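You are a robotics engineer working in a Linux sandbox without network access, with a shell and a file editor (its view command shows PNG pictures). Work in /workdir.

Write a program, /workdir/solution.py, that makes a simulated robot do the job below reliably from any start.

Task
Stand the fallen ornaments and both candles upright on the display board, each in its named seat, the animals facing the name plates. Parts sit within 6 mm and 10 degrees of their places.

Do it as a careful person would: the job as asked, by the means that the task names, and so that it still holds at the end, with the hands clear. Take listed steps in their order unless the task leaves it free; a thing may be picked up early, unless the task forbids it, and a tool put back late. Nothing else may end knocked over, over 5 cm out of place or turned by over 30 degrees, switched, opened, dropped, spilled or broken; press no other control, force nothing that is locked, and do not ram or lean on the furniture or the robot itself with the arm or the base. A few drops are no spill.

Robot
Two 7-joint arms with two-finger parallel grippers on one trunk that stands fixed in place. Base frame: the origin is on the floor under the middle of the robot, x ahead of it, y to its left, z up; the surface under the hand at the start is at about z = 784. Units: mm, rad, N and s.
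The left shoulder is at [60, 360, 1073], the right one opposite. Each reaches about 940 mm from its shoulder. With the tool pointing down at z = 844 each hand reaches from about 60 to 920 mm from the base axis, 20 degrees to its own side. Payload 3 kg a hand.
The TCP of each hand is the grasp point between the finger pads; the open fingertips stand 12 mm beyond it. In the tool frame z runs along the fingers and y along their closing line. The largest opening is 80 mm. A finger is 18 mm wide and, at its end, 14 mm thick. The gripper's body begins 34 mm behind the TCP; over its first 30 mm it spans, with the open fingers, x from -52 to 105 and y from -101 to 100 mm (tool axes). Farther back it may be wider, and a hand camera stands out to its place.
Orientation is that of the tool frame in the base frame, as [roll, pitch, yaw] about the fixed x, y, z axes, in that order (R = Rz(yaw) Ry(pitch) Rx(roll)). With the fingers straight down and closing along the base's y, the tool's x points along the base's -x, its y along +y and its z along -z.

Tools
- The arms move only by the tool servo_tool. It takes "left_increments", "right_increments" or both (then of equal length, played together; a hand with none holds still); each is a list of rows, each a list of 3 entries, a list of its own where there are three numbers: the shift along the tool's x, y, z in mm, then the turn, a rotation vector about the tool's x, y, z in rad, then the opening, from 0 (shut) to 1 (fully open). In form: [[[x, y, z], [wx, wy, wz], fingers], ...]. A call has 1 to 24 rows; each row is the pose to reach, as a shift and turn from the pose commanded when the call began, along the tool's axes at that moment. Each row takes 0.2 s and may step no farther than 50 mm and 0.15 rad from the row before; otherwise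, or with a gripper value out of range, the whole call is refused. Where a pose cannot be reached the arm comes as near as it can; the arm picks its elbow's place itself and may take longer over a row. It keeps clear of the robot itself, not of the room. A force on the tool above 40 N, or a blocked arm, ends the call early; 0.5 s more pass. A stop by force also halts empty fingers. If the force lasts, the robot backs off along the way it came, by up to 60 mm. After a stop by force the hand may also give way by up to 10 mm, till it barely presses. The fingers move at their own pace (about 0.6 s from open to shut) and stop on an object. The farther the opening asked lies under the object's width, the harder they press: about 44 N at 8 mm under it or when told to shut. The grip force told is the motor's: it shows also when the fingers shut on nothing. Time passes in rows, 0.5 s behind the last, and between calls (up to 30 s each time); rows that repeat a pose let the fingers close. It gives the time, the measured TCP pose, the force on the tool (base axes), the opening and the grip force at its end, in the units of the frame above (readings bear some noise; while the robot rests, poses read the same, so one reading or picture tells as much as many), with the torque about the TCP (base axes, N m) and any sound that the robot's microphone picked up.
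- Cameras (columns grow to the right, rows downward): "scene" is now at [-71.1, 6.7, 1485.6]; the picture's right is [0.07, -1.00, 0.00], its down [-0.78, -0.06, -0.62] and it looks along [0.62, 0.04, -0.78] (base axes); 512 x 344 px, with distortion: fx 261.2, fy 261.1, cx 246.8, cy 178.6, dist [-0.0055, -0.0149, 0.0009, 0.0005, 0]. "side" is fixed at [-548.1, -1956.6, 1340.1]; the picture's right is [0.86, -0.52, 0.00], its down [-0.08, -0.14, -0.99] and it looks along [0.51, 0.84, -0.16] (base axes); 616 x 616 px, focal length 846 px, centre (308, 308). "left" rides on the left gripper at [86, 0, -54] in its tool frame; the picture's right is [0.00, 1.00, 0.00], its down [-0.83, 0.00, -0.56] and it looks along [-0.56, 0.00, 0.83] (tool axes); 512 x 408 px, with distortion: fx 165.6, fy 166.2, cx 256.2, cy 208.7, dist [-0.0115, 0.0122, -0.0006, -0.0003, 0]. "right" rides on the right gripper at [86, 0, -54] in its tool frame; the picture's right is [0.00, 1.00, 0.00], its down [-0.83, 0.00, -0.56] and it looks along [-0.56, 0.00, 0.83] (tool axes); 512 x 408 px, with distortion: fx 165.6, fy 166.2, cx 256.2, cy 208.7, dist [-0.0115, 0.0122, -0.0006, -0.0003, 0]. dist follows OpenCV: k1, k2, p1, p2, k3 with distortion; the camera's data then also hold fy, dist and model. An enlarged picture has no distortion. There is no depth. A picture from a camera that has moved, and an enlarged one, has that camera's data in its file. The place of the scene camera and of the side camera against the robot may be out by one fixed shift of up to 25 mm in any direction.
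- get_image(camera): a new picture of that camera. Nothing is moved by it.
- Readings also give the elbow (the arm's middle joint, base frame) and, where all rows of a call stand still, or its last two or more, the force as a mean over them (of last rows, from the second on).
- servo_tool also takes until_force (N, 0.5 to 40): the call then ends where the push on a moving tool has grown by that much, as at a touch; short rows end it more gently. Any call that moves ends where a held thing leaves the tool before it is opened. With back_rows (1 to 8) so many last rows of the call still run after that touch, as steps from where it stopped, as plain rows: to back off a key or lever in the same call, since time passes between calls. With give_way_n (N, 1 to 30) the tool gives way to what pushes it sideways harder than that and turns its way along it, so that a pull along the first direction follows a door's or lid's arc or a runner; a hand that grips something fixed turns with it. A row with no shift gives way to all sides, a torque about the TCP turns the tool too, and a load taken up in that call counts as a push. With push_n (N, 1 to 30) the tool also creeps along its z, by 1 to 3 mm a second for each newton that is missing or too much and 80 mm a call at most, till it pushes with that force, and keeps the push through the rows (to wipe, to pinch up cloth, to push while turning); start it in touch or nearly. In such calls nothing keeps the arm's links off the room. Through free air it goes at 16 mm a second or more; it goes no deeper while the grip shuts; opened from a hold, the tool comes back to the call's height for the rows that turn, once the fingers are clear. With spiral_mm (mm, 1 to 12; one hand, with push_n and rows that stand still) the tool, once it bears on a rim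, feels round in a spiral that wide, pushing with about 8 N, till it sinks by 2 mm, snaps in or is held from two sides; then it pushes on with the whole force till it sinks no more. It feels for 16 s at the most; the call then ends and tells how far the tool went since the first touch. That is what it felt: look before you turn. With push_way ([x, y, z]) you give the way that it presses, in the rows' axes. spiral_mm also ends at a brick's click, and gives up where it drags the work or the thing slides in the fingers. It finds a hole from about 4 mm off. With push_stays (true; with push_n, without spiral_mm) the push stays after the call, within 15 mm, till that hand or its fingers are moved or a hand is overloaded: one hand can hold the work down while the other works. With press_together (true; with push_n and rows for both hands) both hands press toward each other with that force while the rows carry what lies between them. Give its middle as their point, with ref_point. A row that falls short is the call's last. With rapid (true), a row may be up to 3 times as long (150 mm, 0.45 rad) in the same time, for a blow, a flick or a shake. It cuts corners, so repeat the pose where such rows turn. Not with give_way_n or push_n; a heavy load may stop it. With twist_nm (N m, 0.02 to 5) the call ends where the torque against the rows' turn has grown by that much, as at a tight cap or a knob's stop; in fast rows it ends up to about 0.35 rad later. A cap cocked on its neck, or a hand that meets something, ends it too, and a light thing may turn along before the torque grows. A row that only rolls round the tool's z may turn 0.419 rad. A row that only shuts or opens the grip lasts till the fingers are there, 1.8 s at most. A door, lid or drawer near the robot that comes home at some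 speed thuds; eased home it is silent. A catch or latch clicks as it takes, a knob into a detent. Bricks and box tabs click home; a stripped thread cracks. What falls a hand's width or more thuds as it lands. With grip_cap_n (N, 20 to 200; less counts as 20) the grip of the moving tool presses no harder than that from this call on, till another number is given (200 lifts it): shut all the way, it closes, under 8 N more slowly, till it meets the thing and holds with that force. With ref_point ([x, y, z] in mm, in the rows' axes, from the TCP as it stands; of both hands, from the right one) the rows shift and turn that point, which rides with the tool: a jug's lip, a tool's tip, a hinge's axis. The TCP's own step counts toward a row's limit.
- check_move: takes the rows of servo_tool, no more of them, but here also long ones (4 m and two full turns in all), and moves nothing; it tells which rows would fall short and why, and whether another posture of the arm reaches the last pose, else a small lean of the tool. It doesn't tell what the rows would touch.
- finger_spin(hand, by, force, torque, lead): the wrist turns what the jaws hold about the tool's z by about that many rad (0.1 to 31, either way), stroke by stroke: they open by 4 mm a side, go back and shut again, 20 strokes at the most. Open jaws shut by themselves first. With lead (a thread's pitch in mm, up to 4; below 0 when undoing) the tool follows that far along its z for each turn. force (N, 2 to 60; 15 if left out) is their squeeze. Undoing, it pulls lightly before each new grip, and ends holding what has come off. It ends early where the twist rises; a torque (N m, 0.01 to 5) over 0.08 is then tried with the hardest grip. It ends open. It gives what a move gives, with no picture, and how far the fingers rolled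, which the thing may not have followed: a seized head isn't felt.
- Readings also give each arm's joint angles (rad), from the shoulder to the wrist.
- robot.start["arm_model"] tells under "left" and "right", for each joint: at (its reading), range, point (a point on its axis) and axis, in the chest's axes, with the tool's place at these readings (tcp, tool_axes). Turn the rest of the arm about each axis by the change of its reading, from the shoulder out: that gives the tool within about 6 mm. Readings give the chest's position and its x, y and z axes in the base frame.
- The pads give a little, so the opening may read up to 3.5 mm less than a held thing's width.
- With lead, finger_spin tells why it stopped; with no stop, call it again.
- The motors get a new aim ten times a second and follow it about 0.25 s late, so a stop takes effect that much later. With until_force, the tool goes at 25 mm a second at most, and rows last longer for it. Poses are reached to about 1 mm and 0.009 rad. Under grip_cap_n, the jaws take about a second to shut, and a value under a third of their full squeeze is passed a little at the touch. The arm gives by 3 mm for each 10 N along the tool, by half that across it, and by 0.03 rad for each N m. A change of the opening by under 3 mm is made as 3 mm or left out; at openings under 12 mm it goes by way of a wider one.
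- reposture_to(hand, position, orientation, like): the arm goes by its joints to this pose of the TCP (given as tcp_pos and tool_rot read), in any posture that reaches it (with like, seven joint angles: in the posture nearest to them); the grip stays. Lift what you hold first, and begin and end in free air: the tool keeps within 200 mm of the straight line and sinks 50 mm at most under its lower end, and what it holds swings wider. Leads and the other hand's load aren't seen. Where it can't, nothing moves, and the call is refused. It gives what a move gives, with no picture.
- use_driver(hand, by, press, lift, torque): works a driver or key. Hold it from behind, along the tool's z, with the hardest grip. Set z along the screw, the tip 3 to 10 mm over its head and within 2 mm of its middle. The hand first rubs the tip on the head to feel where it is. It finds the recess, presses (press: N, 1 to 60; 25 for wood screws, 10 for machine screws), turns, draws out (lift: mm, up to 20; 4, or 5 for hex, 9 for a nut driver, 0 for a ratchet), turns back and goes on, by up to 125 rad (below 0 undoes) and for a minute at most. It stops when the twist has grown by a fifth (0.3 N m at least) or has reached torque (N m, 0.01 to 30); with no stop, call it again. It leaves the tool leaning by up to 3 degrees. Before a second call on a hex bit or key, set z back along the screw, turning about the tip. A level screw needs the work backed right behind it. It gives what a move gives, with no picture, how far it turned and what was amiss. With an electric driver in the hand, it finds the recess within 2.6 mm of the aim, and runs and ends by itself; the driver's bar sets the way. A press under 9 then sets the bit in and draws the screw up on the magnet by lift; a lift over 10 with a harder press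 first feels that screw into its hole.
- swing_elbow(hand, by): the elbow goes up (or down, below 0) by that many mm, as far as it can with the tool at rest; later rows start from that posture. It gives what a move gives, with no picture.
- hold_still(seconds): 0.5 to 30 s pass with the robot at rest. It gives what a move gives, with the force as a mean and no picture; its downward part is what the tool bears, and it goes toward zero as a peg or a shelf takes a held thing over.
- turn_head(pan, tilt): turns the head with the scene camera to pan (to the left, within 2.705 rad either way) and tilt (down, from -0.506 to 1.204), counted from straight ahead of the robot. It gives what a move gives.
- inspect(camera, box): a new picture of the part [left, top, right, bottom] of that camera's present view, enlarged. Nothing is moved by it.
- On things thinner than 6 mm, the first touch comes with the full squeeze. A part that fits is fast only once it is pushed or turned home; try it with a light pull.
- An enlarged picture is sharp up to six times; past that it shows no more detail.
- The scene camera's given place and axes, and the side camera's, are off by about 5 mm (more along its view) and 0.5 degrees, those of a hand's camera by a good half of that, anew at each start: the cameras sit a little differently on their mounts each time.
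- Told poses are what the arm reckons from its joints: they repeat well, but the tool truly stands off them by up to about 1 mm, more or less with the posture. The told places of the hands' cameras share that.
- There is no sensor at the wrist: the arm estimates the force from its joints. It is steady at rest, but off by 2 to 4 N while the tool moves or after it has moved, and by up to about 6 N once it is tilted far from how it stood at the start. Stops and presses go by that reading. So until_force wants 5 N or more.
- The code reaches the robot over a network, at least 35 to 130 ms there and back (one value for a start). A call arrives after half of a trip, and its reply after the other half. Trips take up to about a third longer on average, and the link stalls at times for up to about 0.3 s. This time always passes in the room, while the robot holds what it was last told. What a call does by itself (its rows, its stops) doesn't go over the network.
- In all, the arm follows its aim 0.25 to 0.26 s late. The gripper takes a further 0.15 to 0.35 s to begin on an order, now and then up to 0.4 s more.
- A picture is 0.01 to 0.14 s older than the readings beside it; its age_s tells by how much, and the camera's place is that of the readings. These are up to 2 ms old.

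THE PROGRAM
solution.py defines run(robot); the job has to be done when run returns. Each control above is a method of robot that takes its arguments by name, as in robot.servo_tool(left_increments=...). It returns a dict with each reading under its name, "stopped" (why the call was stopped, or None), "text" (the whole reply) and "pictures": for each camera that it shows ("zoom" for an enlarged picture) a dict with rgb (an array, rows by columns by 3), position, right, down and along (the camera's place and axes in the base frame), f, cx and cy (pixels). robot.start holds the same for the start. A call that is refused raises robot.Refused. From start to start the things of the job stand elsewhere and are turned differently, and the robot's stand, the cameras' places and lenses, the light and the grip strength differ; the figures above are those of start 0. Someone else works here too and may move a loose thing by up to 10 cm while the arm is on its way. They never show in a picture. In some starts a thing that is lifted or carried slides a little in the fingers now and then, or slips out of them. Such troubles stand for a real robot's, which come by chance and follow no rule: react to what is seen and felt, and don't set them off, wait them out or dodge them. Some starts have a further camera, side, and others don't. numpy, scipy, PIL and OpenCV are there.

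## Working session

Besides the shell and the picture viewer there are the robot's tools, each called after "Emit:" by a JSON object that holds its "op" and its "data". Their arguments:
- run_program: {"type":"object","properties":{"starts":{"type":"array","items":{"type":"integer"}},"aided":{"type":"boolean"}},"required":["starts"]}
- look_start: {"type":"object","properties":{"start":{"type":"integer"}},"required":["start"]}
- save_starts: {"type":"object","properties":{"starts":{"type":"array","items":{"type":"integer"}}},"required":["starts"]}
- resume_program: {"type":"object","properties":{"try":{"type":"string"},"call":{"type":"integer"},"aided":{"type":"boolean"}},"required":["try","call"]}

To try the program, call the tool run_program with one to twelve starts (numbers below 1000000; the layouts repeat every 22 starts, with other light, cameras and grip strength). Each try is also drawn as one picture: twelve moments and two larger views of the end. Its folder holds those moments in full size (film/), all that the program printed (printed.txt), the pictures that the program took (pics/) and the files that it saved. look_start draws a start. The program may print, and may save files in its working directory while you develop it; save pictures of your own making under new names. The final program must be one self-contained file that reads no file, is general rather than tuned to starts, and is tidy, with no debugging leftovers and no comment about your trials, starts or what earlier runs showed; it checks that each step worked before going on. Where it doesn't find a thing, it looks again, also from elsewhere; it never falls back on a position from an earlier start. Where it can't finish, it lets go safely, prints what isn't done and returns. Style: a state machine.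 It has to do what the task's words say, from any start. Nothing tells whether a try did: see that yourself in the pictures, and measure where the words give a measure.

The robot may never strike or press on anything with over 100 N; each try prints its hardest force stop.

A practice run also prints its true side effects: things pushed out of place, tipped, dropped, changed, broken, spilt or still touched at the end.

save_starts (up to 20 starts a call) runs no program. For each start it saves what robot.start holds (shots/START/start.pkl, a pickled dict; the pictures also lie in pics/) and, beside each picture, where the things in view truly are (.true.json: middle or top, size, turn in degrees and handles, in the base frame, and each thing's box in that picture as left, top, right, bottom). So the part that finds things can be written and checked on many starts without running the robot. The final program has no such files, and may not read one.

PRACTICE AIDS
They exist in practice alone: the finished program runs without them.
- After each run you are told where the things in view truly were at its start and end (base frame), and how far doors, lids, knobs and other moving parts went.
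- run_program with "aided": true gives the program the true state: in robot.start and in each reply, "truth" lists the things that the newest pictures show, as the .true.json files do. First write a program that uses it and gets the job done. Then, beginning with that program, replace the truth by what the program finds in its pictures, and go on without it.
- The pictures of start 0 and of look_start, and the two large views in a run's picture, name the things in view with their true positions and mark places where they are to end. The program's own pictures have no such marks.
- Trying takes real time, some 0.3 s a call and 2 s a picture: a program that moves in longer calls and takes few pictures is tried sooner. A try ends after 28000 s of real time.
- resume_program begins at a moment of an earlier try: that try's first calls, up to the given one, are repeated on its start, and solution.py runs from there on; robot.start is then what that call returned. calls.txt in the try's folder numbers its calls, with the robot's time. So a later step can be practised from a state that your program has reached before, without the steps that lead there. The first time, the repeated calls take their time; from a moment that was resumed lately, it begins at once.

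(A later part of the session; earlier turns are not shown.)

View /workdir/viz/m.png

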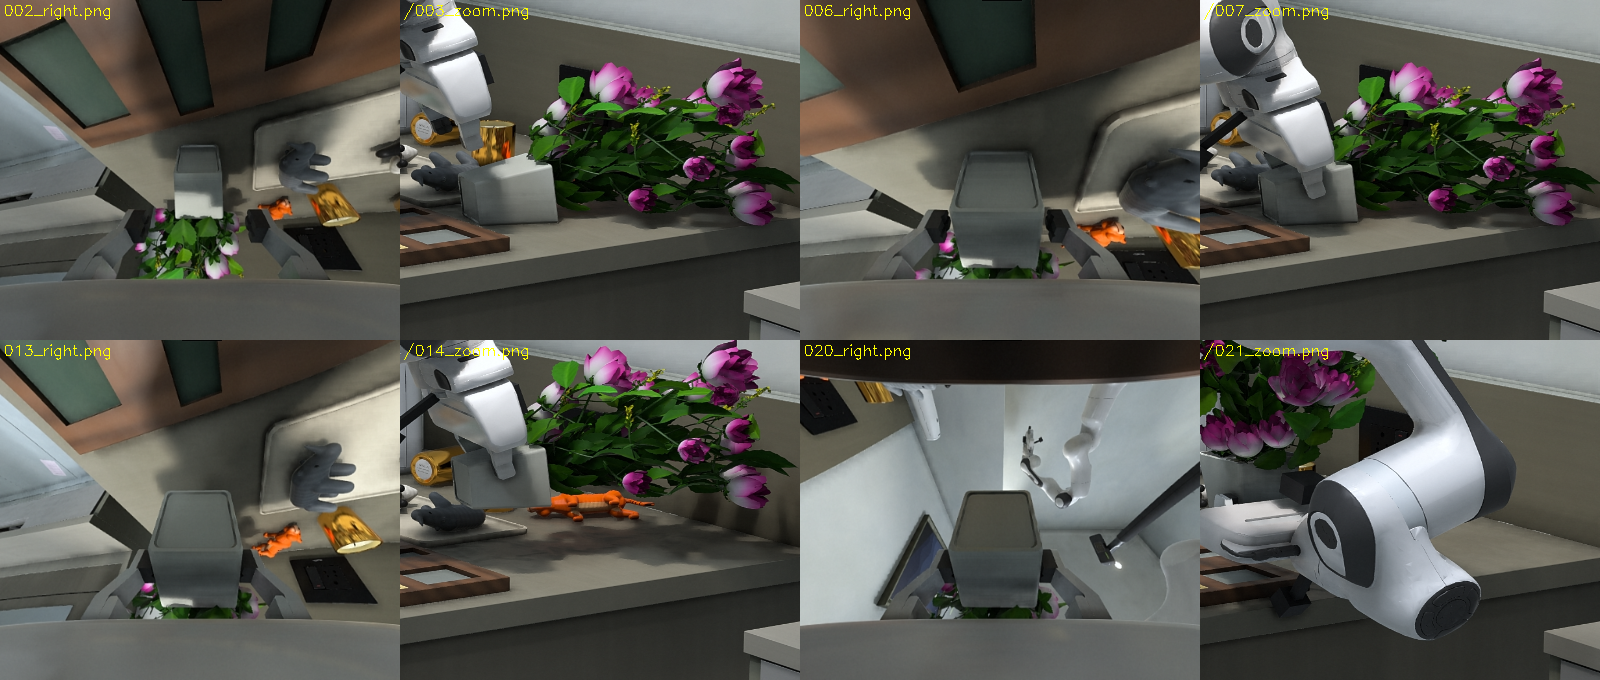

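View /workdir/runs/010_start0/film.png

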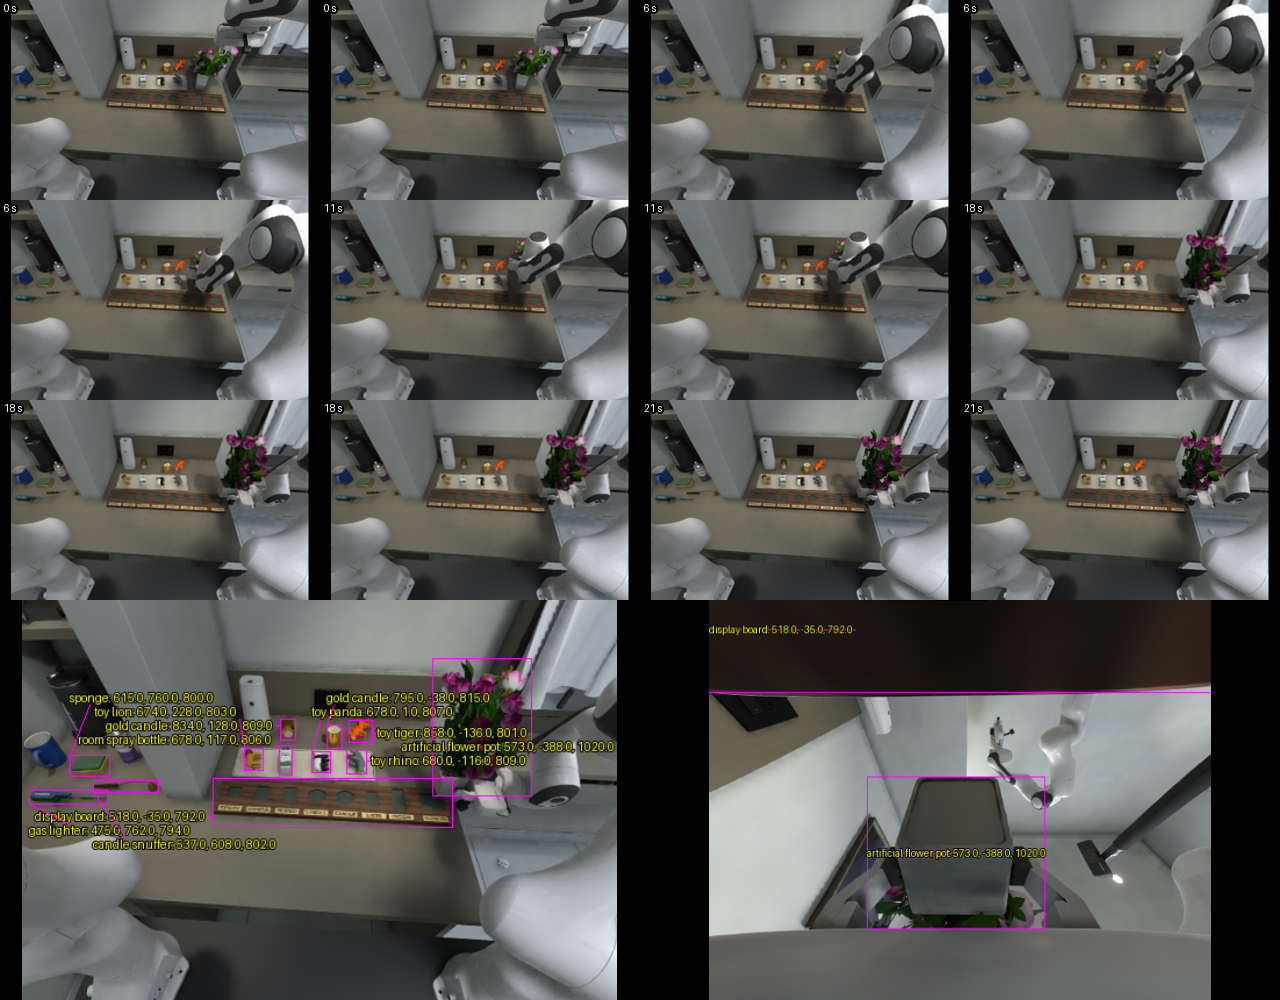

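```bash
cd /workdir; cat > dev/e5.py <<'E'
def run(robot):
    c,P,E=cell0(robot); L,R=c.hands['left'],c.hands['right']
    for t in c.things: t.pose=P[t.name].pop()
    c.freshener.pose=pose(None,(860,240,784))
    pot=c.things[-1]
    def G(phi,x,z):
        g=tool_pose(np.array([x,0.,z]),turn(Y,-phi)@X,Y)
        return g@pose(turn(Z,180)) if g[2,0]>0 else g
    T=pot.pose@G(12,-20,30)
    go(R,backed(T,70)@pose(None,(25,0,0)))
    R.line(backed(T,25)); R.line(T)
    ref=None
    for phi,z in ((12,30),(6,30),(0,30),(0,35),(0,40),(-5,40),(-10,40),(-10,45),(-15,45),(-20,45),(-25,45),(-25,52),(-35,52)):
        hit=R.line(pot.pose@G(phi,-20,z),touch=6)
        r=robot.inspect(camera='side',box=[330,290,490,450]); im=r['pictures']['zoom']['rgb'].astype(np.float32).mean(2)
        w=im.shape[1]; part=np.ascontiguousarray(im[int(.2*w):int(.65*w),int(.65*w):])
        if ref is None: ref=part
        print(phi,z,hit,R.reading('contact_force'),np.array(cv2.phaseCorrelate(ref.copy(),part.copy())[0]),[t['centre'] for t in r['truth'] if 'pot' in t['name']])
        if hit: break
E
tools/build.sh dev/common.py dev/e5.py
```

```text
1207 /workdir/solution.py
```

Emit:
{"op": "run_program", "data": {"starts": [0], "aided": true}}

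```text
start 0: the program ran to its end; ended at 10 s after 15 calls; force stops 0; side effects: none; picture: runs/011_start0/film.png
truly, at the start (base frame, mm): room spray bottle middle [678.0, 117.0, 806.0], turned -84.0 degrees; toy panda middle [678.0, 1.0, 807.0], turned -1.0 degrees; toy rhino middle [680.0, -116.0, 809.0], turned -170.0 degrees; gold candle middle [834.0, 128.0, 809.0], turned -79.0 degrees; gold candle middle [795.0, -38.0, 815.0], turned -87.0 degrees; toy lion middle [674.0, 228.0, 803.0], turned 7.0 degrees; toy tiger middle [858.0, -136.0, 801.0], turned 158.0 degrees; artificial flower pot middle [763.0, -325.0, 877.0], turned -104.0 degrees; lighter trigger middle [472.0, 793.0, 794.0], slid to -0.0 (shut 0.0, open 7.0); gas lighter middle [475.0, 762.0, 794.0], turned -90.0 degrees; candle snuffer middle [537.0, 608.0, 802.0], turned -88.0 degrees; display board middle [518.0, -35.0, 792.0], turned -90.0 degrees; sponge middle [615.0, 760.0, 800.0]
truly, at the end (base frame, mm): room spray bottle middle [678.0, 117.0, 806.0], turned -84.0 degrees; toy panda middle [678.0, 1.0, 807.0], turned -1.0 degrees; toy rhino middle [680.0, -116.0, 809.0], turned -170.0 degrees; gold candle middle [834.0, 128.0, 809.0], turned -79.0 degrees; gold candle middle [795.0, -38.0, 815.0], turned -87.0 degrees; toy lion middle [674.0, 228.0, 803.0], turned 7.0 degrees; toy tiger middle [858.0, -136.0, 801.0], turned 158.0 degrees; artificial flower pot middle [768.0, -326.0, 877.0], turned -104.0 degrees; display board middle [518.0, -35.0, 792.0], turned -90.0 degrees; flat tray middle [677.0, 56.0, 788.0], turned -89.0 degrees; socket switch middle [941.0, -47.0, 854.0], turned to -6.0 degrees (shut -6.0, open 6.0); lighter trigger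 middle [472.0, 793.0, 794.0], slid to -0.0 (shut 0.0, open 7.0); gas lighter middle [475.0, 762.0, 794.0], turned -90.0 degrees; candle snuffer middle [537.0, 608.0, 802.0], turned -88.0 degrees; sponge middle [615.0, 760.0, 800.0]
truly, parts that move: lighter trigger slides from 0 (shut) to 7 (open) mm: -0 at the start, -0 to -0 on the way, -0 at the end; socket switch turns from -6 (shut) to 6 (open) degrees: -6 at the start, -6 to -6 on the way, -6 at the end
go right [ 607. -243.  894.] 0.23 [ 0.24  0.24 -0.04  2.36 -0.45  0.3   0.87] dq 0.01
12 30 False [1.0, 0.8, 0.4] [0. 0.] [[763.0, -325.0, 877.0]]
6 30 False [-0.5, 1.2, 1.9] [ 0.   -0.01] [[763.0, -325.0, 877.0]]
0 30 False [-1.3, -0.1, 1.6] [-0. -0.] [[763.0, -325.0, 877.0]]
0 35 False [-1.0, 1.2, -0.1] [ 0.01 -0.01] [[763.0, -325.0, 877.0]]
0 40 False [-2.1, 0.2, 0.7] [ 0. -0.] [[763.0, -325.0, 877.0]]
-5 40 True [0.1, 0.3, 1.2] [ 7.55 -0.51] [[768.0, -326.0, 877.0]]
```

```bash
cd /workdir; cat > dev/e5.py <<'E'
def run(robot):
    c,P,E=cell0(robot); L,R=c.hands['left'],c.hands['right']
    for t in c.things: t.pose=P[t.name].pop()
    c.freshener.pose=pose(None,(860,240,784))
    pot=c.things[-1]
    def G(phi,x,z):
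        g=tool_pose(np.array([x,0.,z]),turn(Y,-phi)@X,Y)
        return g@pose(turn(Z,180)) if g[2,0]>0 else g
    T=pot.pose@G(12,-20,30)
    go(R,backed(T,70)@pose(None,(25,0,0)))
    R.line(backed(T,25)); R.line(T)
    def snap():
        im=robot.inspect(camera='side',box=[330,290,490,450])['pictures']['zoom']['rgb'].astype(np.float32).mean(2)
        w=im.shape[1]; return np.ascontiguousarray(im[int(.2*w):int(.65*w),int(.65*w):])
    for phi,x,z0 in ((-10,-24,18),(-20,-24,8),(0,-24,32),(10,-24,40)):
        R.line(pot.pose@G(phi,x,z0-4)); ref=snap()
        for z in range(z0,z0+24,2):
            R.line(pot.pose@G(phi,x,z),touch=8)
            s=cv2.phaseCorrelate(ref.copy(),snap())[0]
            if abs(s[0])>.15:
                own=inverse(pot.pose)@R.tool
                print('leaf',phi,x,z,np.array(s),six(own),'model',(Gripper.at(80).boxes.distance(apply(inverse(own),pot.shape.foliage[:,:3]))-pot.shape.foliage[:,3]).min())
                pot.pose=pot.pose@pose(None,(0,0,s[0]/1.45)); R.line(R.tool@pose(None,(8,0,0))); break
    R.line(pot.pose@G(12,-20,24)); R.line(backed(R.tool,70))
    first=True
    for ph,z,up in((-10,22,0),(-10,22,20),(-10,22,45),(0,30,0),(0,22,0),(-20,14,0),(10,30,0)):
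        S=c.board@pose(turn(Z,90),SEATS[-1].centre-Z*6+(-190,0,up))@G(ph,-24,z)
        if first: go(R,shifted(S,(0,-50,0))); first=False
        R.line(shifted(S,(0,-50,0))); R.line(shifted(S,(0,-25,0)))
        hit=R.line(shifted(S,(0,40,0)),step=1.5,touch=6)
        pts=apply(R.tool,Gripper.at(80).fine_points[:,:3]); d=c.obstacles().boxes.distance(pts)
        print('edge',ph,z,up,hit,(R.tool-S)[:3,3],R.reading('contact_force'),'model',d.min().round(1),Gripper.at(80).fine_points[d.argmin(),:3]); robot.inspect(camera='side',box=[230,350,390,510])
        R.line(shifted(S,(0,-50,0)))
E
tools/build.sh dev/common.py dev/e5.py
```

```text
1221 /workdir/solution.py
```

Emit:
{"op": "run_program", "data": {"starts": [0], "aided": true}}

```text
start 0: the program ran to its end; ended at 111 s after 101 calls; force stops 0; side effects: none; picture: runs/012_start0/film.png
truly, at the start (base frame, mm): room spray bottle middle [678.0, 117.0, 806.0], turned -84.0 degrees; toy panda middle [678.0, 1.0, 807.0], turned -1.0 degrees; toy rhino middle [680.0, -116.0, 809.0], turned -170.0 degrees; gold candle middle [834.0, 128.0, 809.0], turned -79.0 degrees; gold candle middle [795.0, -38.0, 815.0], turned -87.0 degrees; toy lion middle [674.0, 228.0, 803.0], turned 7.0 degrees; toy tiger middle [858.0, -136.0, 801.0], turned 158.0 degrees; artificial flower pot middle [763.0, -325.0, 877.0], turned -104.0 degrees; lighter trigger middle [472.0, 793.0, 794.0], slid to -0.0 (shut 0.0, open 7.0); gas lighter middle [475.0, 762.0, 794.0], turned -90.0 degrees; candle snuffer middle [537.0, 608.0, 802.0], turned -88.0 degrees; display board middle [518.0, -35.0, 792.0], turned -90.0 degrees; sponge middle [615.0, 760.0, 800.0]
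truly, at the end (base frame, mm): room spray bottle middle [678.0, 117.0, 806.0], turned -84.0 degrees; toy panda middle [678.0, 1.0, 807.0], turned -1.0 degrees; toy rhino middle [680.0, -116.0, 809.0], turned -170.0 degrees; gold candle middle [834.0, 128.0, 809.0], turned -79.0 degrees; gold candle middle [795.0, -38.0, 815.0], turned -87.0 degrees; toy lion middle [674.0, 228.0, 803.0], turned 7.0 degrees; toy tiger middle [858.0, -136.0, 801.0], turned 158.0 degrees; artificial flower pot middle [769.0, -326.0, 877.0], turned -104.0 degrees; lighter trigger middle [472.0, 793.0, 794.0], slid to -0.0 (shut 0.0, open 7.0); gas lighter middle [475.0, 762.0, 794.0], turned -90.0 degrees; candle snuffer middle [537.0, 608.0, 802.0], turned -88.0 degrees; display board middle [518.0, -35.0, 792.0], turned -90.0 degrees; sponge middle [615.0, 760.0, 800.0]
truly, parts that move: lighter trigger slides from 0 (shut) to 7 (open) mm: -0 at the start, -0 to -0 on the way, -0 at the end; socket switch turns from -6 (shut) to 6 (open) degrees: -6 at the start, -6 to -6 on the way, -6 at the end
go right [ 607. -243.  894.] 0.23 [ 0.24  0.24 -0.04  2.36 -0.45  0.3   0.87] dq 0.01
leaf -10 -24 22 [ 2.35 -0.18] [ -23.64    0.52   22.32 -179.05   80.24 -179.01] model -12.249420047961394
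leaf -20 -24 8 [3.64 0.05] [-23.87   0.31   7.27 179.88  70.21 179.98] model -9.008404774200727
leaf 0 -24 46 [0.32 0.  ] [-24.31   0.25  45.76  46.18  89.45  46.23] model -26.380996090686438
leaf 10 -24 54 [0.66 0.06] [-23.86   0.21  54.02   0.3   80.39   0.28] model -19.814503545131686
go right [ 339. -406.  817.] 0.69 [-0.71  0.51 -0.01  2.5   0.84  1.49 -3.04] dq 0.02
edge -10 22 0 True [ 0.4 26.7  0. ] [1.3, -0.3, 0.3] model -6.5 [ 71.19  16.   -58.23]
edge -10 22 20 True [ 0.5 15.6 -0.2] [2.6, 0.1, 0.1] model -5.2 [ 87.77  16.   -47.04]
edge -10 22 45 True [ 0.2 15.1  0.5] [1.1, 0.7, 1.0] model -3.9 [ 91.92 -16.   -44.25]
edge 0 30 0 True [ 0.1 11.5  0. ] [1.3, 0.2, 0.6] model -3.6 [ 71.19  16.   -58.23]
edge 0 22 0 True [ 0.5 11.4  0. ] [1.8, 0.6, 1.4] model 4.5 [ 71.19  16.   -58.23]
edge -20 14 0 True [ 0.6 32.5 -0.7] [1.9, 0.5, 0.6] model -5.4 [ 71.19  16.   -58.23]
edge 10 30 0 True [ 1.1 -7.1 -0.4] [2.0, -0.3, 0.7] model 6.5 [ 71.19 -16.   -58.23]
```

```bash
cd /workdir; python3 - <<'E'
import re
p='src/36_room.py'; s=open(p).read()
a=s.index('TABLE_LOW'); b=s.index('BEHIND_BOARD')
s=s[:a]+'''TABLE_LOW, TABLE_HIGH = np.array([-333.0, -369.0]), np.array([417.0, 385.0])
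FURNITURE = (
    ((*TABLE_LOW, -800), (417, 1200, -BOARD_THICKNESS)),                      # table
    ((*-BOARD_HALF, -BOARD_THICKNESS), (*BOARD_HALF, 0)),                     # board
    ((409, -1500, -800), (700, 1500, 1500)),                                  # wall
    ((-28, 377, -20), (417, 513, 1500)),                                      # pillar
    ((-90, 505, -20), (417, 1200, 1500)),                                     # other people's things
    ((200, -1500, -800), (417, -480, 1500)))                                  # dresser and curtain
'''+s[b:]
s=s.replace('''        self.round = name == "candle"
''','''        self.round = name == "candle"

    def poses(self, board):
        """The ways in which its thing may stand in it; an animal has one, facing the name plate."""
        folds = SHAPES[self.name].folds
        return np.array([board @ pose(turn(Z, 180 + 360 * k / folds), self.centre - Z * POCKET_DEPTH) for k in range(folds)])
''')
open(p,'w').write(s)

p='src/10_geometry.py'; s=open(p).read()
s=s.replace('''def ball_gaps(moving''','''def screened(eye, points, balls):
    """Whether a ball lies between the eye and each point."""
    centres, ranges = balls[:, :3] - eye, np.linalg.norm(points - eye, axis=1, keepdims=True)
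    along = ((points - eye) / ranges) @ centres.T
    return (((centres ** 2).sum(1) - along ** 2 < (balls[:, 3] + 1) ** 2) & (along > 0) & (along < ranges)).any(1)


def ball_gaps(moving''')
s=s.replace('''def between(a, b, count):
    """Frames along the straight way from a to b, without a itself."""
    step = inverse(a) @ b
    change = np.r_[step[:3, 3], rotvec(step[:3, :3])]
    return np.array([a @ twist(change * k / count) for k in range(1, count + 1)])


''','')
open(p,'w').write(s)

p='src/50_camera.py'; s=open(p).read()
a=s.index('        flat, eye = points.reshape(-1, 3), self.eye'); b=s.index('    def edges(')
s=s[:a]+'''        flat, eye = points.reshape(-1, 3), self.eye
        hidden = screened(eye, flat, np.vstack([self.balls, *screens])) | self.boxes.cut(eye, flat, 1.5)
        return (self.inside(flat) & ~hidden).reshape(points.shape[:-1])

'''+s[b:]
open(p,'w').write(s)

p='src/40_hand.py'; s=open(p).read()
s=s.replace('''        self.random = np.random.default_rng(0)
''','''        self.random = np.random.default_rng(0)
        joints, costs = self.arm.postures(hanging((310, math.copysign(420, self.arm.shoulder[1]), 1080))[None])
        self.home = joints[0, costs[0].argmin()]
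''')
s=s.replace('''    def check(self, reply):''','''    def park(self):
        if np.abs(self.joints - self.home).max() > 0.15:
            self.travel(self.home)

    def check(self, reply):''')
open(p,'w').write(s)

p='src/60_cell.py'; s=open(p).read()
a=s.index('    def obstacles(')
s=s[:a]+'''    def obstacles(self, hand=None, without=(), parked=False):
        """The room and the placed things, and for a given hand the other arm, as it stands or parked."""
        boxes = [(self.board, low, high) for low, high in FURNITURE] + [(np.eye(4), *ROBOT_STAND)]
        balls = [thing.balls for thing in self.placed(without)]
        if self.freshener.pose is None:
            boxes.append((self.board, *BEHIND_BOARD))
        if hand:
            other_boxes, other_balls = hand.other.solid(hand.other.home if parked else None)
            boxes, balls = boxes + other_boxes, balls + other_balls
        return Obstacles(boxes, balls)
'''
open(p,'w').write(s)
E
cat > src/62_reach.py <<'E'


# ------------------------------------------------------------------ reaching

class Reach:
    """A hand's way to a pose: through free air to the entry, and straight on from there."""

    def __init__(self, hand, way, joints, cost, number):
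        self.hand, self.entry, self.goal = hand, way[0], way[-1]
        self.joints, self.cost, self.number = joints, cost, number

    def enter(self):
        self.hand.travel(self.joints[0], self.entry)


def crowding(gaps, least, ample):
    """What it costs to pass this close to something; under the least gap it cannot be done."""
    return np.where(gaps < least, np.inf, 2 * (np.maximum(0, ample - gaps) / (ample - least)) ** 2)


def reaches(hand, ways, costs, obstacles, limit=96):
    """Yields those of the ways (n, k, 4, 4) that the arm can follow, roughly the cheapest first."""
    order = np.argsort(costs)[:min(limit, np.isfinite(costs).sum())]
    for first in range(0, len(order), 24):
        batch = order[first:first + 24]
        joints, effort = hand.arm.postures(ways[batch, -1])
        links = hand.arm.outline(joints.reshape(-1, 7))[1]
        effort += crowding(obstacles.ball_gap(links), 10, 45).reshape(effort.shape)
        effort += costs[batch, None] + 0.06 * np.abs(joints - hand.joints).sum(2)
        for row in np.argsort(effort.min(1)):
            for column in np.argsort(effort[row])[:min(3, np.isfinite(effort[row]).sum())]:
                path = hand.arm.follow(joints[row, column], ways[batch[row]])
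                if path is None:
                    continue
                tools, links = hand.arm.outline(path)
                own = ball_gaps(move_balls(tools, np.vstack([Gripper.at(OPENING).points, WRIST_BALLS])), hand.arm.column)
                if obstacles.ball_gap(links).min() > 8 and own.min() > 20:
                    yield Reach(hand, ways[batch[row]], path, effort[row, column], batch[row])
                    break


def viewpoints(hand, target, attitudes, distances):
    """Tool poses from which the hand's camera looks at the target; an attitude is (yaw, lean)."""
    mount = hand.cell.cameras[hand.name].mount
    tools = [hanging((0, 0, 0), yaw, lean) for yaw, lean in attitudes]
    return np.array([shifted(tool, target - apply(tool @ mount, Z * distance)) for distance in distances for tool in tools])


def plan_look(hand, points, distance, earlier=(), subject=None):
    """A reach for a clear view of the points, from another side than the earlier eyes had."""
    cell, target = hand.cell, points.mean(0)
    attitudes = list(itertools.product(range(0, 360, 30), (0, 20, -20, 40)))
    tools = viewpoints(hand, target, attitudes, (distance, distance + 60, distance + 130))
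    eyes = apply(tools, cell.cameras[hand.name].mount[:3, 3])
    obstacles, screens = cell.obstacles(hand, parked=True), np.vstack([hand.arm.column, *cell.screens(subject)])
    costs = crowding(obstacles.hand_gap(tools, hand.width), 20, 45) + np.linalg.norm(eyes - target, axis=1) / 120
    costs += [6 * screened(eye, points, screens).mean() for eye in eyes]
    costs += np.maximum(0, 0.7 - unit(eyes - target)[:, 2]) * 4
    for eye in earlier:
        apart = np.arccos(np.clip(unit(eyes - target) @ unit(eye - target), -1, 1)) / DEG
        costs += np.maximum(0, 50 - apart) / 12
    return next(reaches(hand, tools[:, None], costs, obstacles), None)
E
cat > src/64_survey.py <<'E'


# ---------------------------------------------------- looking round the table

BOARD_PLAY = (30, 30, 3, 0.0002, 0.0002, 0.05)
FIXED = (0.01,) * 3 + (0.00001,) * 3


def spot_board(cell):
    """Finds the board roughly with the head's camera. If that fails, the head turns and the hands draw back."""
    scene, (pan, tilt) = cell.cameras["scene"], cell.readings["head pan, tilt"]
    for draw_back in (False, True):
        for hand in cell.hands.values() if draw_back else ():
            hand.line(shifted(hand.tool, (min(0, 300 - hand.tool[0, 3]), 0, max(0, 1080 - hand.tool[2, 3]))), touch=TOUCH_N)
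        for aside in (0, 0.35, -0.35):
            if abs(cell.readings["head pan, tilt"][0] - pan - aside) > 0.05:
                cell.call("turn_head", pan=pan + aside, tilt=tilt)
                scene.adopt(cell.call("get_image", camera="scene")["pictures"]["scene"])
            near = pose(None, (550, 0, TABLE_HEIGHT + BOARD_THICKNESS))
            board, score = match_board(scene.look(), near, 300, range(-24, 25, 3), 5)
            if score > 0.6:
                return board
    raise Trouble("the display board is not to be seen")


def board_balls(board, ys, radius):
    return move_balls(board, np.array([(0, y, 0, radius) for y in ys], float))


def measure_cast(view, board):
    """The camera's colour cast, from the bare table in front of the board."""
    points = apply(board, [(x, y, -BOARD_THICKNESS) for x in range(-150, -80, 10) for y in range(-330, 331, 15)])
    points = points[view.sees(points)]
    if len(points) > 15:
        view.camera.cast[1:] = np.clip(np.median(view.sample(view.tones, points[None])[0], 0) - TABLE_TONE, -0.12, 0.12)[1:]


def board_views(hand):
    """Pictures of the board from several sides, taken with the hand's camera."""
    cell, views = hand.cell, []
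    side = math.copysign(110, hand.arm.shoulder[1])
    for yaw, lean in ((0, 0), (0, 25), (80, 0), (170, -15), (-80, 0)):
        attitudes = [(yaw + more, lean) for more in (0, 15, -15)]
        tools = np.vstack([viewpoints(hand, apply(cell.board, (x, side, 0)), attitudes, (230, 270, 320)) for x in (-10, -70)])
        obstacles = cell.obstacles(hand)
        costs = crowding(obstacles.hand_gap(tools, hand.width), 25, 45) + np.arange(len(tools)) / 10
        reach = next(reaches(hand, tools[:, None], costs, obstacles), None)
        if reach:
            reach.enter()
            views.append(cell.cameras[hand.name].look(board_balls(cell.board, (side - 130, side + 130), 100)))
            if len(views) == 1:
                board, score = match_board(views[0], cell.board, 60, range(-4, 5), 3)
                cell.board = board if score > 0.5 else cell.board
                measure_cast(views[0], cell.board)
    return views


def align_cameras(cell):
    """Finds the board exactly, and by it the errors in the mounts of all three cameras."""
    scene = cell.cameras["scene"]
    cell.board = spot_board(cell)
    views = []
    for hand in cell.hands.values():
        hand.other.park()
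        views += board_views(hand)
        hand.park()
    cell.board, met = calibrate(cell.board, views, BOARD_PLAY, (4, 4, 4, 0.007, 0.007, 0.007), cell.screens())
    if met < 0.6:
        raise Trouble("the hands' cameras do not make out the board")
    whole = scene.look(board_balls(cell.board, (-300, 300), 130))
    seen, _ = match_board(whole, cell.board, 70, range(-3, 4), 3)
    scene.error = inverse(scene.mount) @ shifted(scene.frame, (cell.board - seen)[:3, 3])
    views = [scene.look(board_balls(cell.board, (y,), 100)) for y in (-220, 0, 220)]
    calibrate(cell.board, views, FIXED, (15, 15, 15, 0.009, 0.009, 0.009), cell.screens())
    measure_cast(whole, cell.board)
E
cat > dev/record.py <<'E'

import pickle,time
np.set_printoptions(precision=2,suppress=True,linewidth=200)
def six(T): return np.r_[T[:3,3],Rotation.from_matrix(T[:3,:3]).as_euler('xyz',degrees=True)]
REC=[]; TAG=['']; LOG=open('log.txt','w')
def log(*a): print(*a,file=LOG,flush=True)
_vi=View.__init__
def _vinit(s,camera,picture,boxes,balls):
    _vi(s,camera,picture,boxes,balls); c=camera.cell; s.number=len(REC)
    REC.append(dict(picture={**{k:picture[k] for k in('position','right','down','along','f','cx','cy')},'jpg':cv2.imencode('.png',picture['rgb'])[1]},cam=camera.name,boxes=boxes,balls=balls,tag=TAG[0],
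      truth=c.readings.get('truth'),error=camera.error.copy(),cast=camera.cast.copy(),board=c.board,time=c.readings['time_s'],
      things=[(t.name,t.pose) for t in c.things+[c.freshener]],hands={n:(h.tool,h.width,h.joints,h.load and h.load.name,h.load_pose) for n,h in c.hands.items()}))
View.__init__=_vinit
def dump(c):
    pickle.dump(dict(views=REC,board=c.board,errors={n:k.error for n,k in c.cameras.items()},casts={n:k.cast for n,k in c.cameras.items()},
       start={k:v for k,v in c.robot.start.items() if k!='pictures'}),open('rec.pkl','wb'))
E
cat > dev/collect.py <<'E'
def run(robot):
    c=Cell(robot); t0=time.time()
    try:
        align_cameras(c); log('board',six(c.board),[(n,six(k.error),k.cast) for n,k in c.cameras.items()],time.time()-t0,c.readings['time_s'])
        sc=c.cameras['scene']; truth={}
        for k,y in enumerate((-170,170)):
            TAG[0]='over'; sc.look(move_balls(c.board,np.array([(250,y,30,190.)])))
        TAG[0]='all'; sc.look(move_balls(c.board,np.array([(x,y,30,150.) for x in(-220,300) for y in(-330,330)])))
        T=c.readings['truth']; items=[]
        for t in T:
            for n in ('lion','panda','rhino','tiger','candle','spray','flower'):
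                if n in t['name'] and 'snuffer' not in t['name']: items.append((n+'s'*(n=='flower'),np.array(t['centre'])))
        items.append(('freshener',apply(c.board,(345,277,90))))
        for n,p in items:
            TAG[0]=n; sc.look([(*p,{'flowers':210,'freshener':150}.get(n,90))])
        for n,p in items:
            h=c.hands['left' if p[1]>c.board[1,3]+30 else 'right']; eyes=[]; TAG[0]=n
            if n=='flowers': p=apply(c.board,(150,-225,20))
            h.other.park()
            for k in range(2):
                r=plan_look(h,p[None],300 if n in('freshener',) else 250,eyes)
                if r is None: log('no look',n); continue
                r.enter(); v=c.cameras[h.name].look([(*p,150 if n=='freshener' else 95)]); eyes.append(v.eye); log(n,v.eye-p,r.cost)
    finally: dump(c); log(time.time()-t0)
E
tools/build.sh dev/record.py dev/collect.py
```

```text
1361 /workdir/solution.py
```

Emit:
{"op": "run_program", "data": {"starts": [1], "aided": true}}

```text
start 1: the program ran to its end; ended at 134 s after 92 calls; force stops 0; side effects: none; picture: runs/013_start1/film.png
truly, at the start (base frame, mm): room spray bottle middle [673.0, 214.0, 806.0], turned -86.0 degrees; toy panda middle [670.0, 99.0, 807.0], turned -3.0 degrees; toy rhino middle [668.0, -19.0, 809.0], turned -172.0 degrees; gold candle middle [840.0, 207.0, 809.0], turned -89.0 degrees; gold candle middle [813.0, 97.0, 815.0], turned -61.0 degrees; toy lion middle [673.0, 326.0, 803.0], turned 5.0 degrees; toy tiger middle [852.0, -15.0, 801.0], turned 171.0 degrees; artificial flower pot middle [763.0, -225.0, 877.0], turned -104.0 degrees; display board middle [518.0, 65.0, 792.0], turned -90.0 degrees; lighter trigger middle [472.0, 893.0, 794.0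], slid to -0.0 (shut 0.0, open 7.0); gas lighter middle [475.0, 862.0, 794.0], turned -90.0 degrees; candle snuffer middle [537.0, 708.0, 802.0], turned -88.0 degrees; top desk drawer middle [389.0, 816.0, 647.0], slid to 0.0 (shut 0.0, open 360.0); flat tray middle [671.0, 153.0, 788.0], turned -91.0 degrees
truly, at the end (base frame, mm): room spray bottle middle [673.0, 214.0, 806.0], turned -86.0 degrees; toy panda middle [670.0, 99.0, 807.0], turned -3.0 degrees; toy rhino middle [668.0, -19.0, 809.0], turned -172.0 degrees; gold candle middle [840.0, 207.0, 809.0], turned -89.0 degrees; gold candle middle [813.0, 97.0, 815.0], turned -61.0 degrees; toy lion middle [673.0, 326.0, 803.0], turned 5.0 degrees; toy tiger middle [852.0, -15.0, 801.0], turned 171.0 degrees; artificial flower pot middle [763.0, -225.0, 877.0], turned -104.0 degrees; air freshener lid catch middle [878.0, 311.0, 992.0], slid to -0.0 (shut 0.0, open 4.0); spray button middle [889.0, 324.0, 996.0], slid to -0.0 (shut 0.0, open 2.0); air freshener lid middle [871.0, 303.0, 892.0], turned to -0.0 degrees (shut 0.0, open 92.0); air freshener middle [884.0, 318.0, 890.0], turned -42.0 degrees; refill can middle [888.0, 320.0, 867.0], turned -35.0 degrees; flat tray middle [671.0, 153.0, 788.0], turned -91.0 degrees; socket switch middle [941.0, 53.0, 854.0], turned to -6.0 degrees (shut -6.0, open 6.0); display board middle [518.0, 65.0, 792.0], turned -90.0 degrees
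truly, parts that move: lighter trigger slides from 0 (shut) to 7 (open) mm: -0 at the start, -0 to -0 on the way, -0 at the end; top desk drawer slides from 0 (shut) to 360 (open) mm: 0 at the start, 0 to 0 on the way, 0 at the end; air freshener lid catch slides from 0 (shut) to 4 (open) mm: -0 at the start, -0 to -0 on the way, -0 at the end; air freshener lid turns from 0 (shut) to 92 (open) degrees: -0 at the start, -0 to -0 on the way, -0 at the end; socket switch turns from -6 (shut) to 6 (open) degrees: -6 at the start, -6 to -6 on the way, -6 at the end; spray button slides from 0 (shut) to 2 (open) mm: -0 at the start, -0 to -0 on the way, -0 at the end; air freshener switch slides from 0 (shut) to 14 (open) mm: 0 at the start, 0 to 0 on the way, 0 at the end; small spray bottle trigger turns from 0 (shut) to 20 (open) degrees: -0 at the start, -0 to -0 on the way, -0 at the end
```

```bash
cd /workdir; cat runs/013_start1/log.txt; cat >> dev/offline.py <<'E'
def load_rec(run,final=True):
    d=pickle.load(open(glob.glob(f'/workdir/runs/{run}*/rec.pkl')[0],'rb')); cams={n:OffCam(n) for n in('left','right','scene')}
    for n,c in cams.items(): c.error=d['errors'][n]; c.cast=d['casts'][n]
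    d['cams']=cams
    def view(i):
        r=d['views'][i]; p=dict(r['picture']); p['rgb']=cv2.imdecode(p['jpg'],1)
        v=View(cams[r['cam']],p,r['boxes'],r['balls']); v.rgb=p['rgb']; v.tag=r['tag']; v.rec=r; v.number=i; return v
    d['view']=view; d['tags']=[(r['cam'],r['tag']) for r in d['views']]
    d['of']=lambda tag,hand: [view(i) for i,(c,t) in enumerate(d['tags']) if t==tag and (c!='scene')==hand]
    return d
E
cat > /tmp/a.py <<'E'
d=load_rec('013'); vs=[d['view'](i) for i in range(len(d['tags']))]
grid([v.rgb[:,:,::-1] for v in vs[11:]],7,'viz/m.png',280,[f'{v.number} {v.tag}' for v in vs[11:]]); print('ok',len(vs))
E
tools/run.sh /tmp/a.py; du -sh runs/013_start1; df -h /workdir | tail -1
```

```text
board [518.09  65.02 799.62  -0.    -0.03   0.06] [('left', array([ 3.27,  2.27, -2.76,  0.44,  0.02,  0.2 ]), array([ 0.  ,  0.04, -0.02])), ('right', array([-1.07, -1.98, -4.67,  0.42, -0.16, -0.11]), array([ 0.  , -0.01, -0.  ])), ('scene', array([ -7.98, -17.43,   7.92,   0.1 ,  -0.26,  -0.02]), array([ 0.  ,  0.01, -0.01]))] 35.47007966041565 50.5
spray [-181.96  110.18  317.85] 3.3140996772268347
spray [-110.96 -182.76  318.46] 3.690121912536786
panda [-187.64 -103.41  317.57] 3.283580305097438
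panda [  5.08 213.18 317.36] 3.4019597188046027
rhino [-188.06 -109.85  316.84] 3.3818056212331227
rhino [ 84.53  48.57 372.02] 3.7332955719020324
candle [-182.08  110.28  317.36] 3.4178470839172643
candle [-109.87 -183.5   317.77] 3.8073930201372983
candle [-187.16 -103.31  317.46] 3.372465401658877
candle [-102.59  187.08  317.54] 3.681677902613709
lion [-187.56 -102.91  317.66] 3.397374390761146
lion [ 182.79 -110.66  316.77] 4.960976046441921
tiger [-187.74 -109.14  317.28] 3.523412327560642
tiger [-218.06    0.04  316.75] 6.113427634274077
flowers [-96.69  -0.46 372.53] 3.3180873787248104
flowers [ 189.52 -108.77  317.14] 3.790840712355838
freshener [-148.01  -80.78  251.68] 2.9834811930965635
freshener [-150.84 -251.53  213.49] 5.4660661479886805
97.3012101650238
ok 45
28M	runs/013_start1
/dev/vda        252G  1.7G   80G   3% /
```

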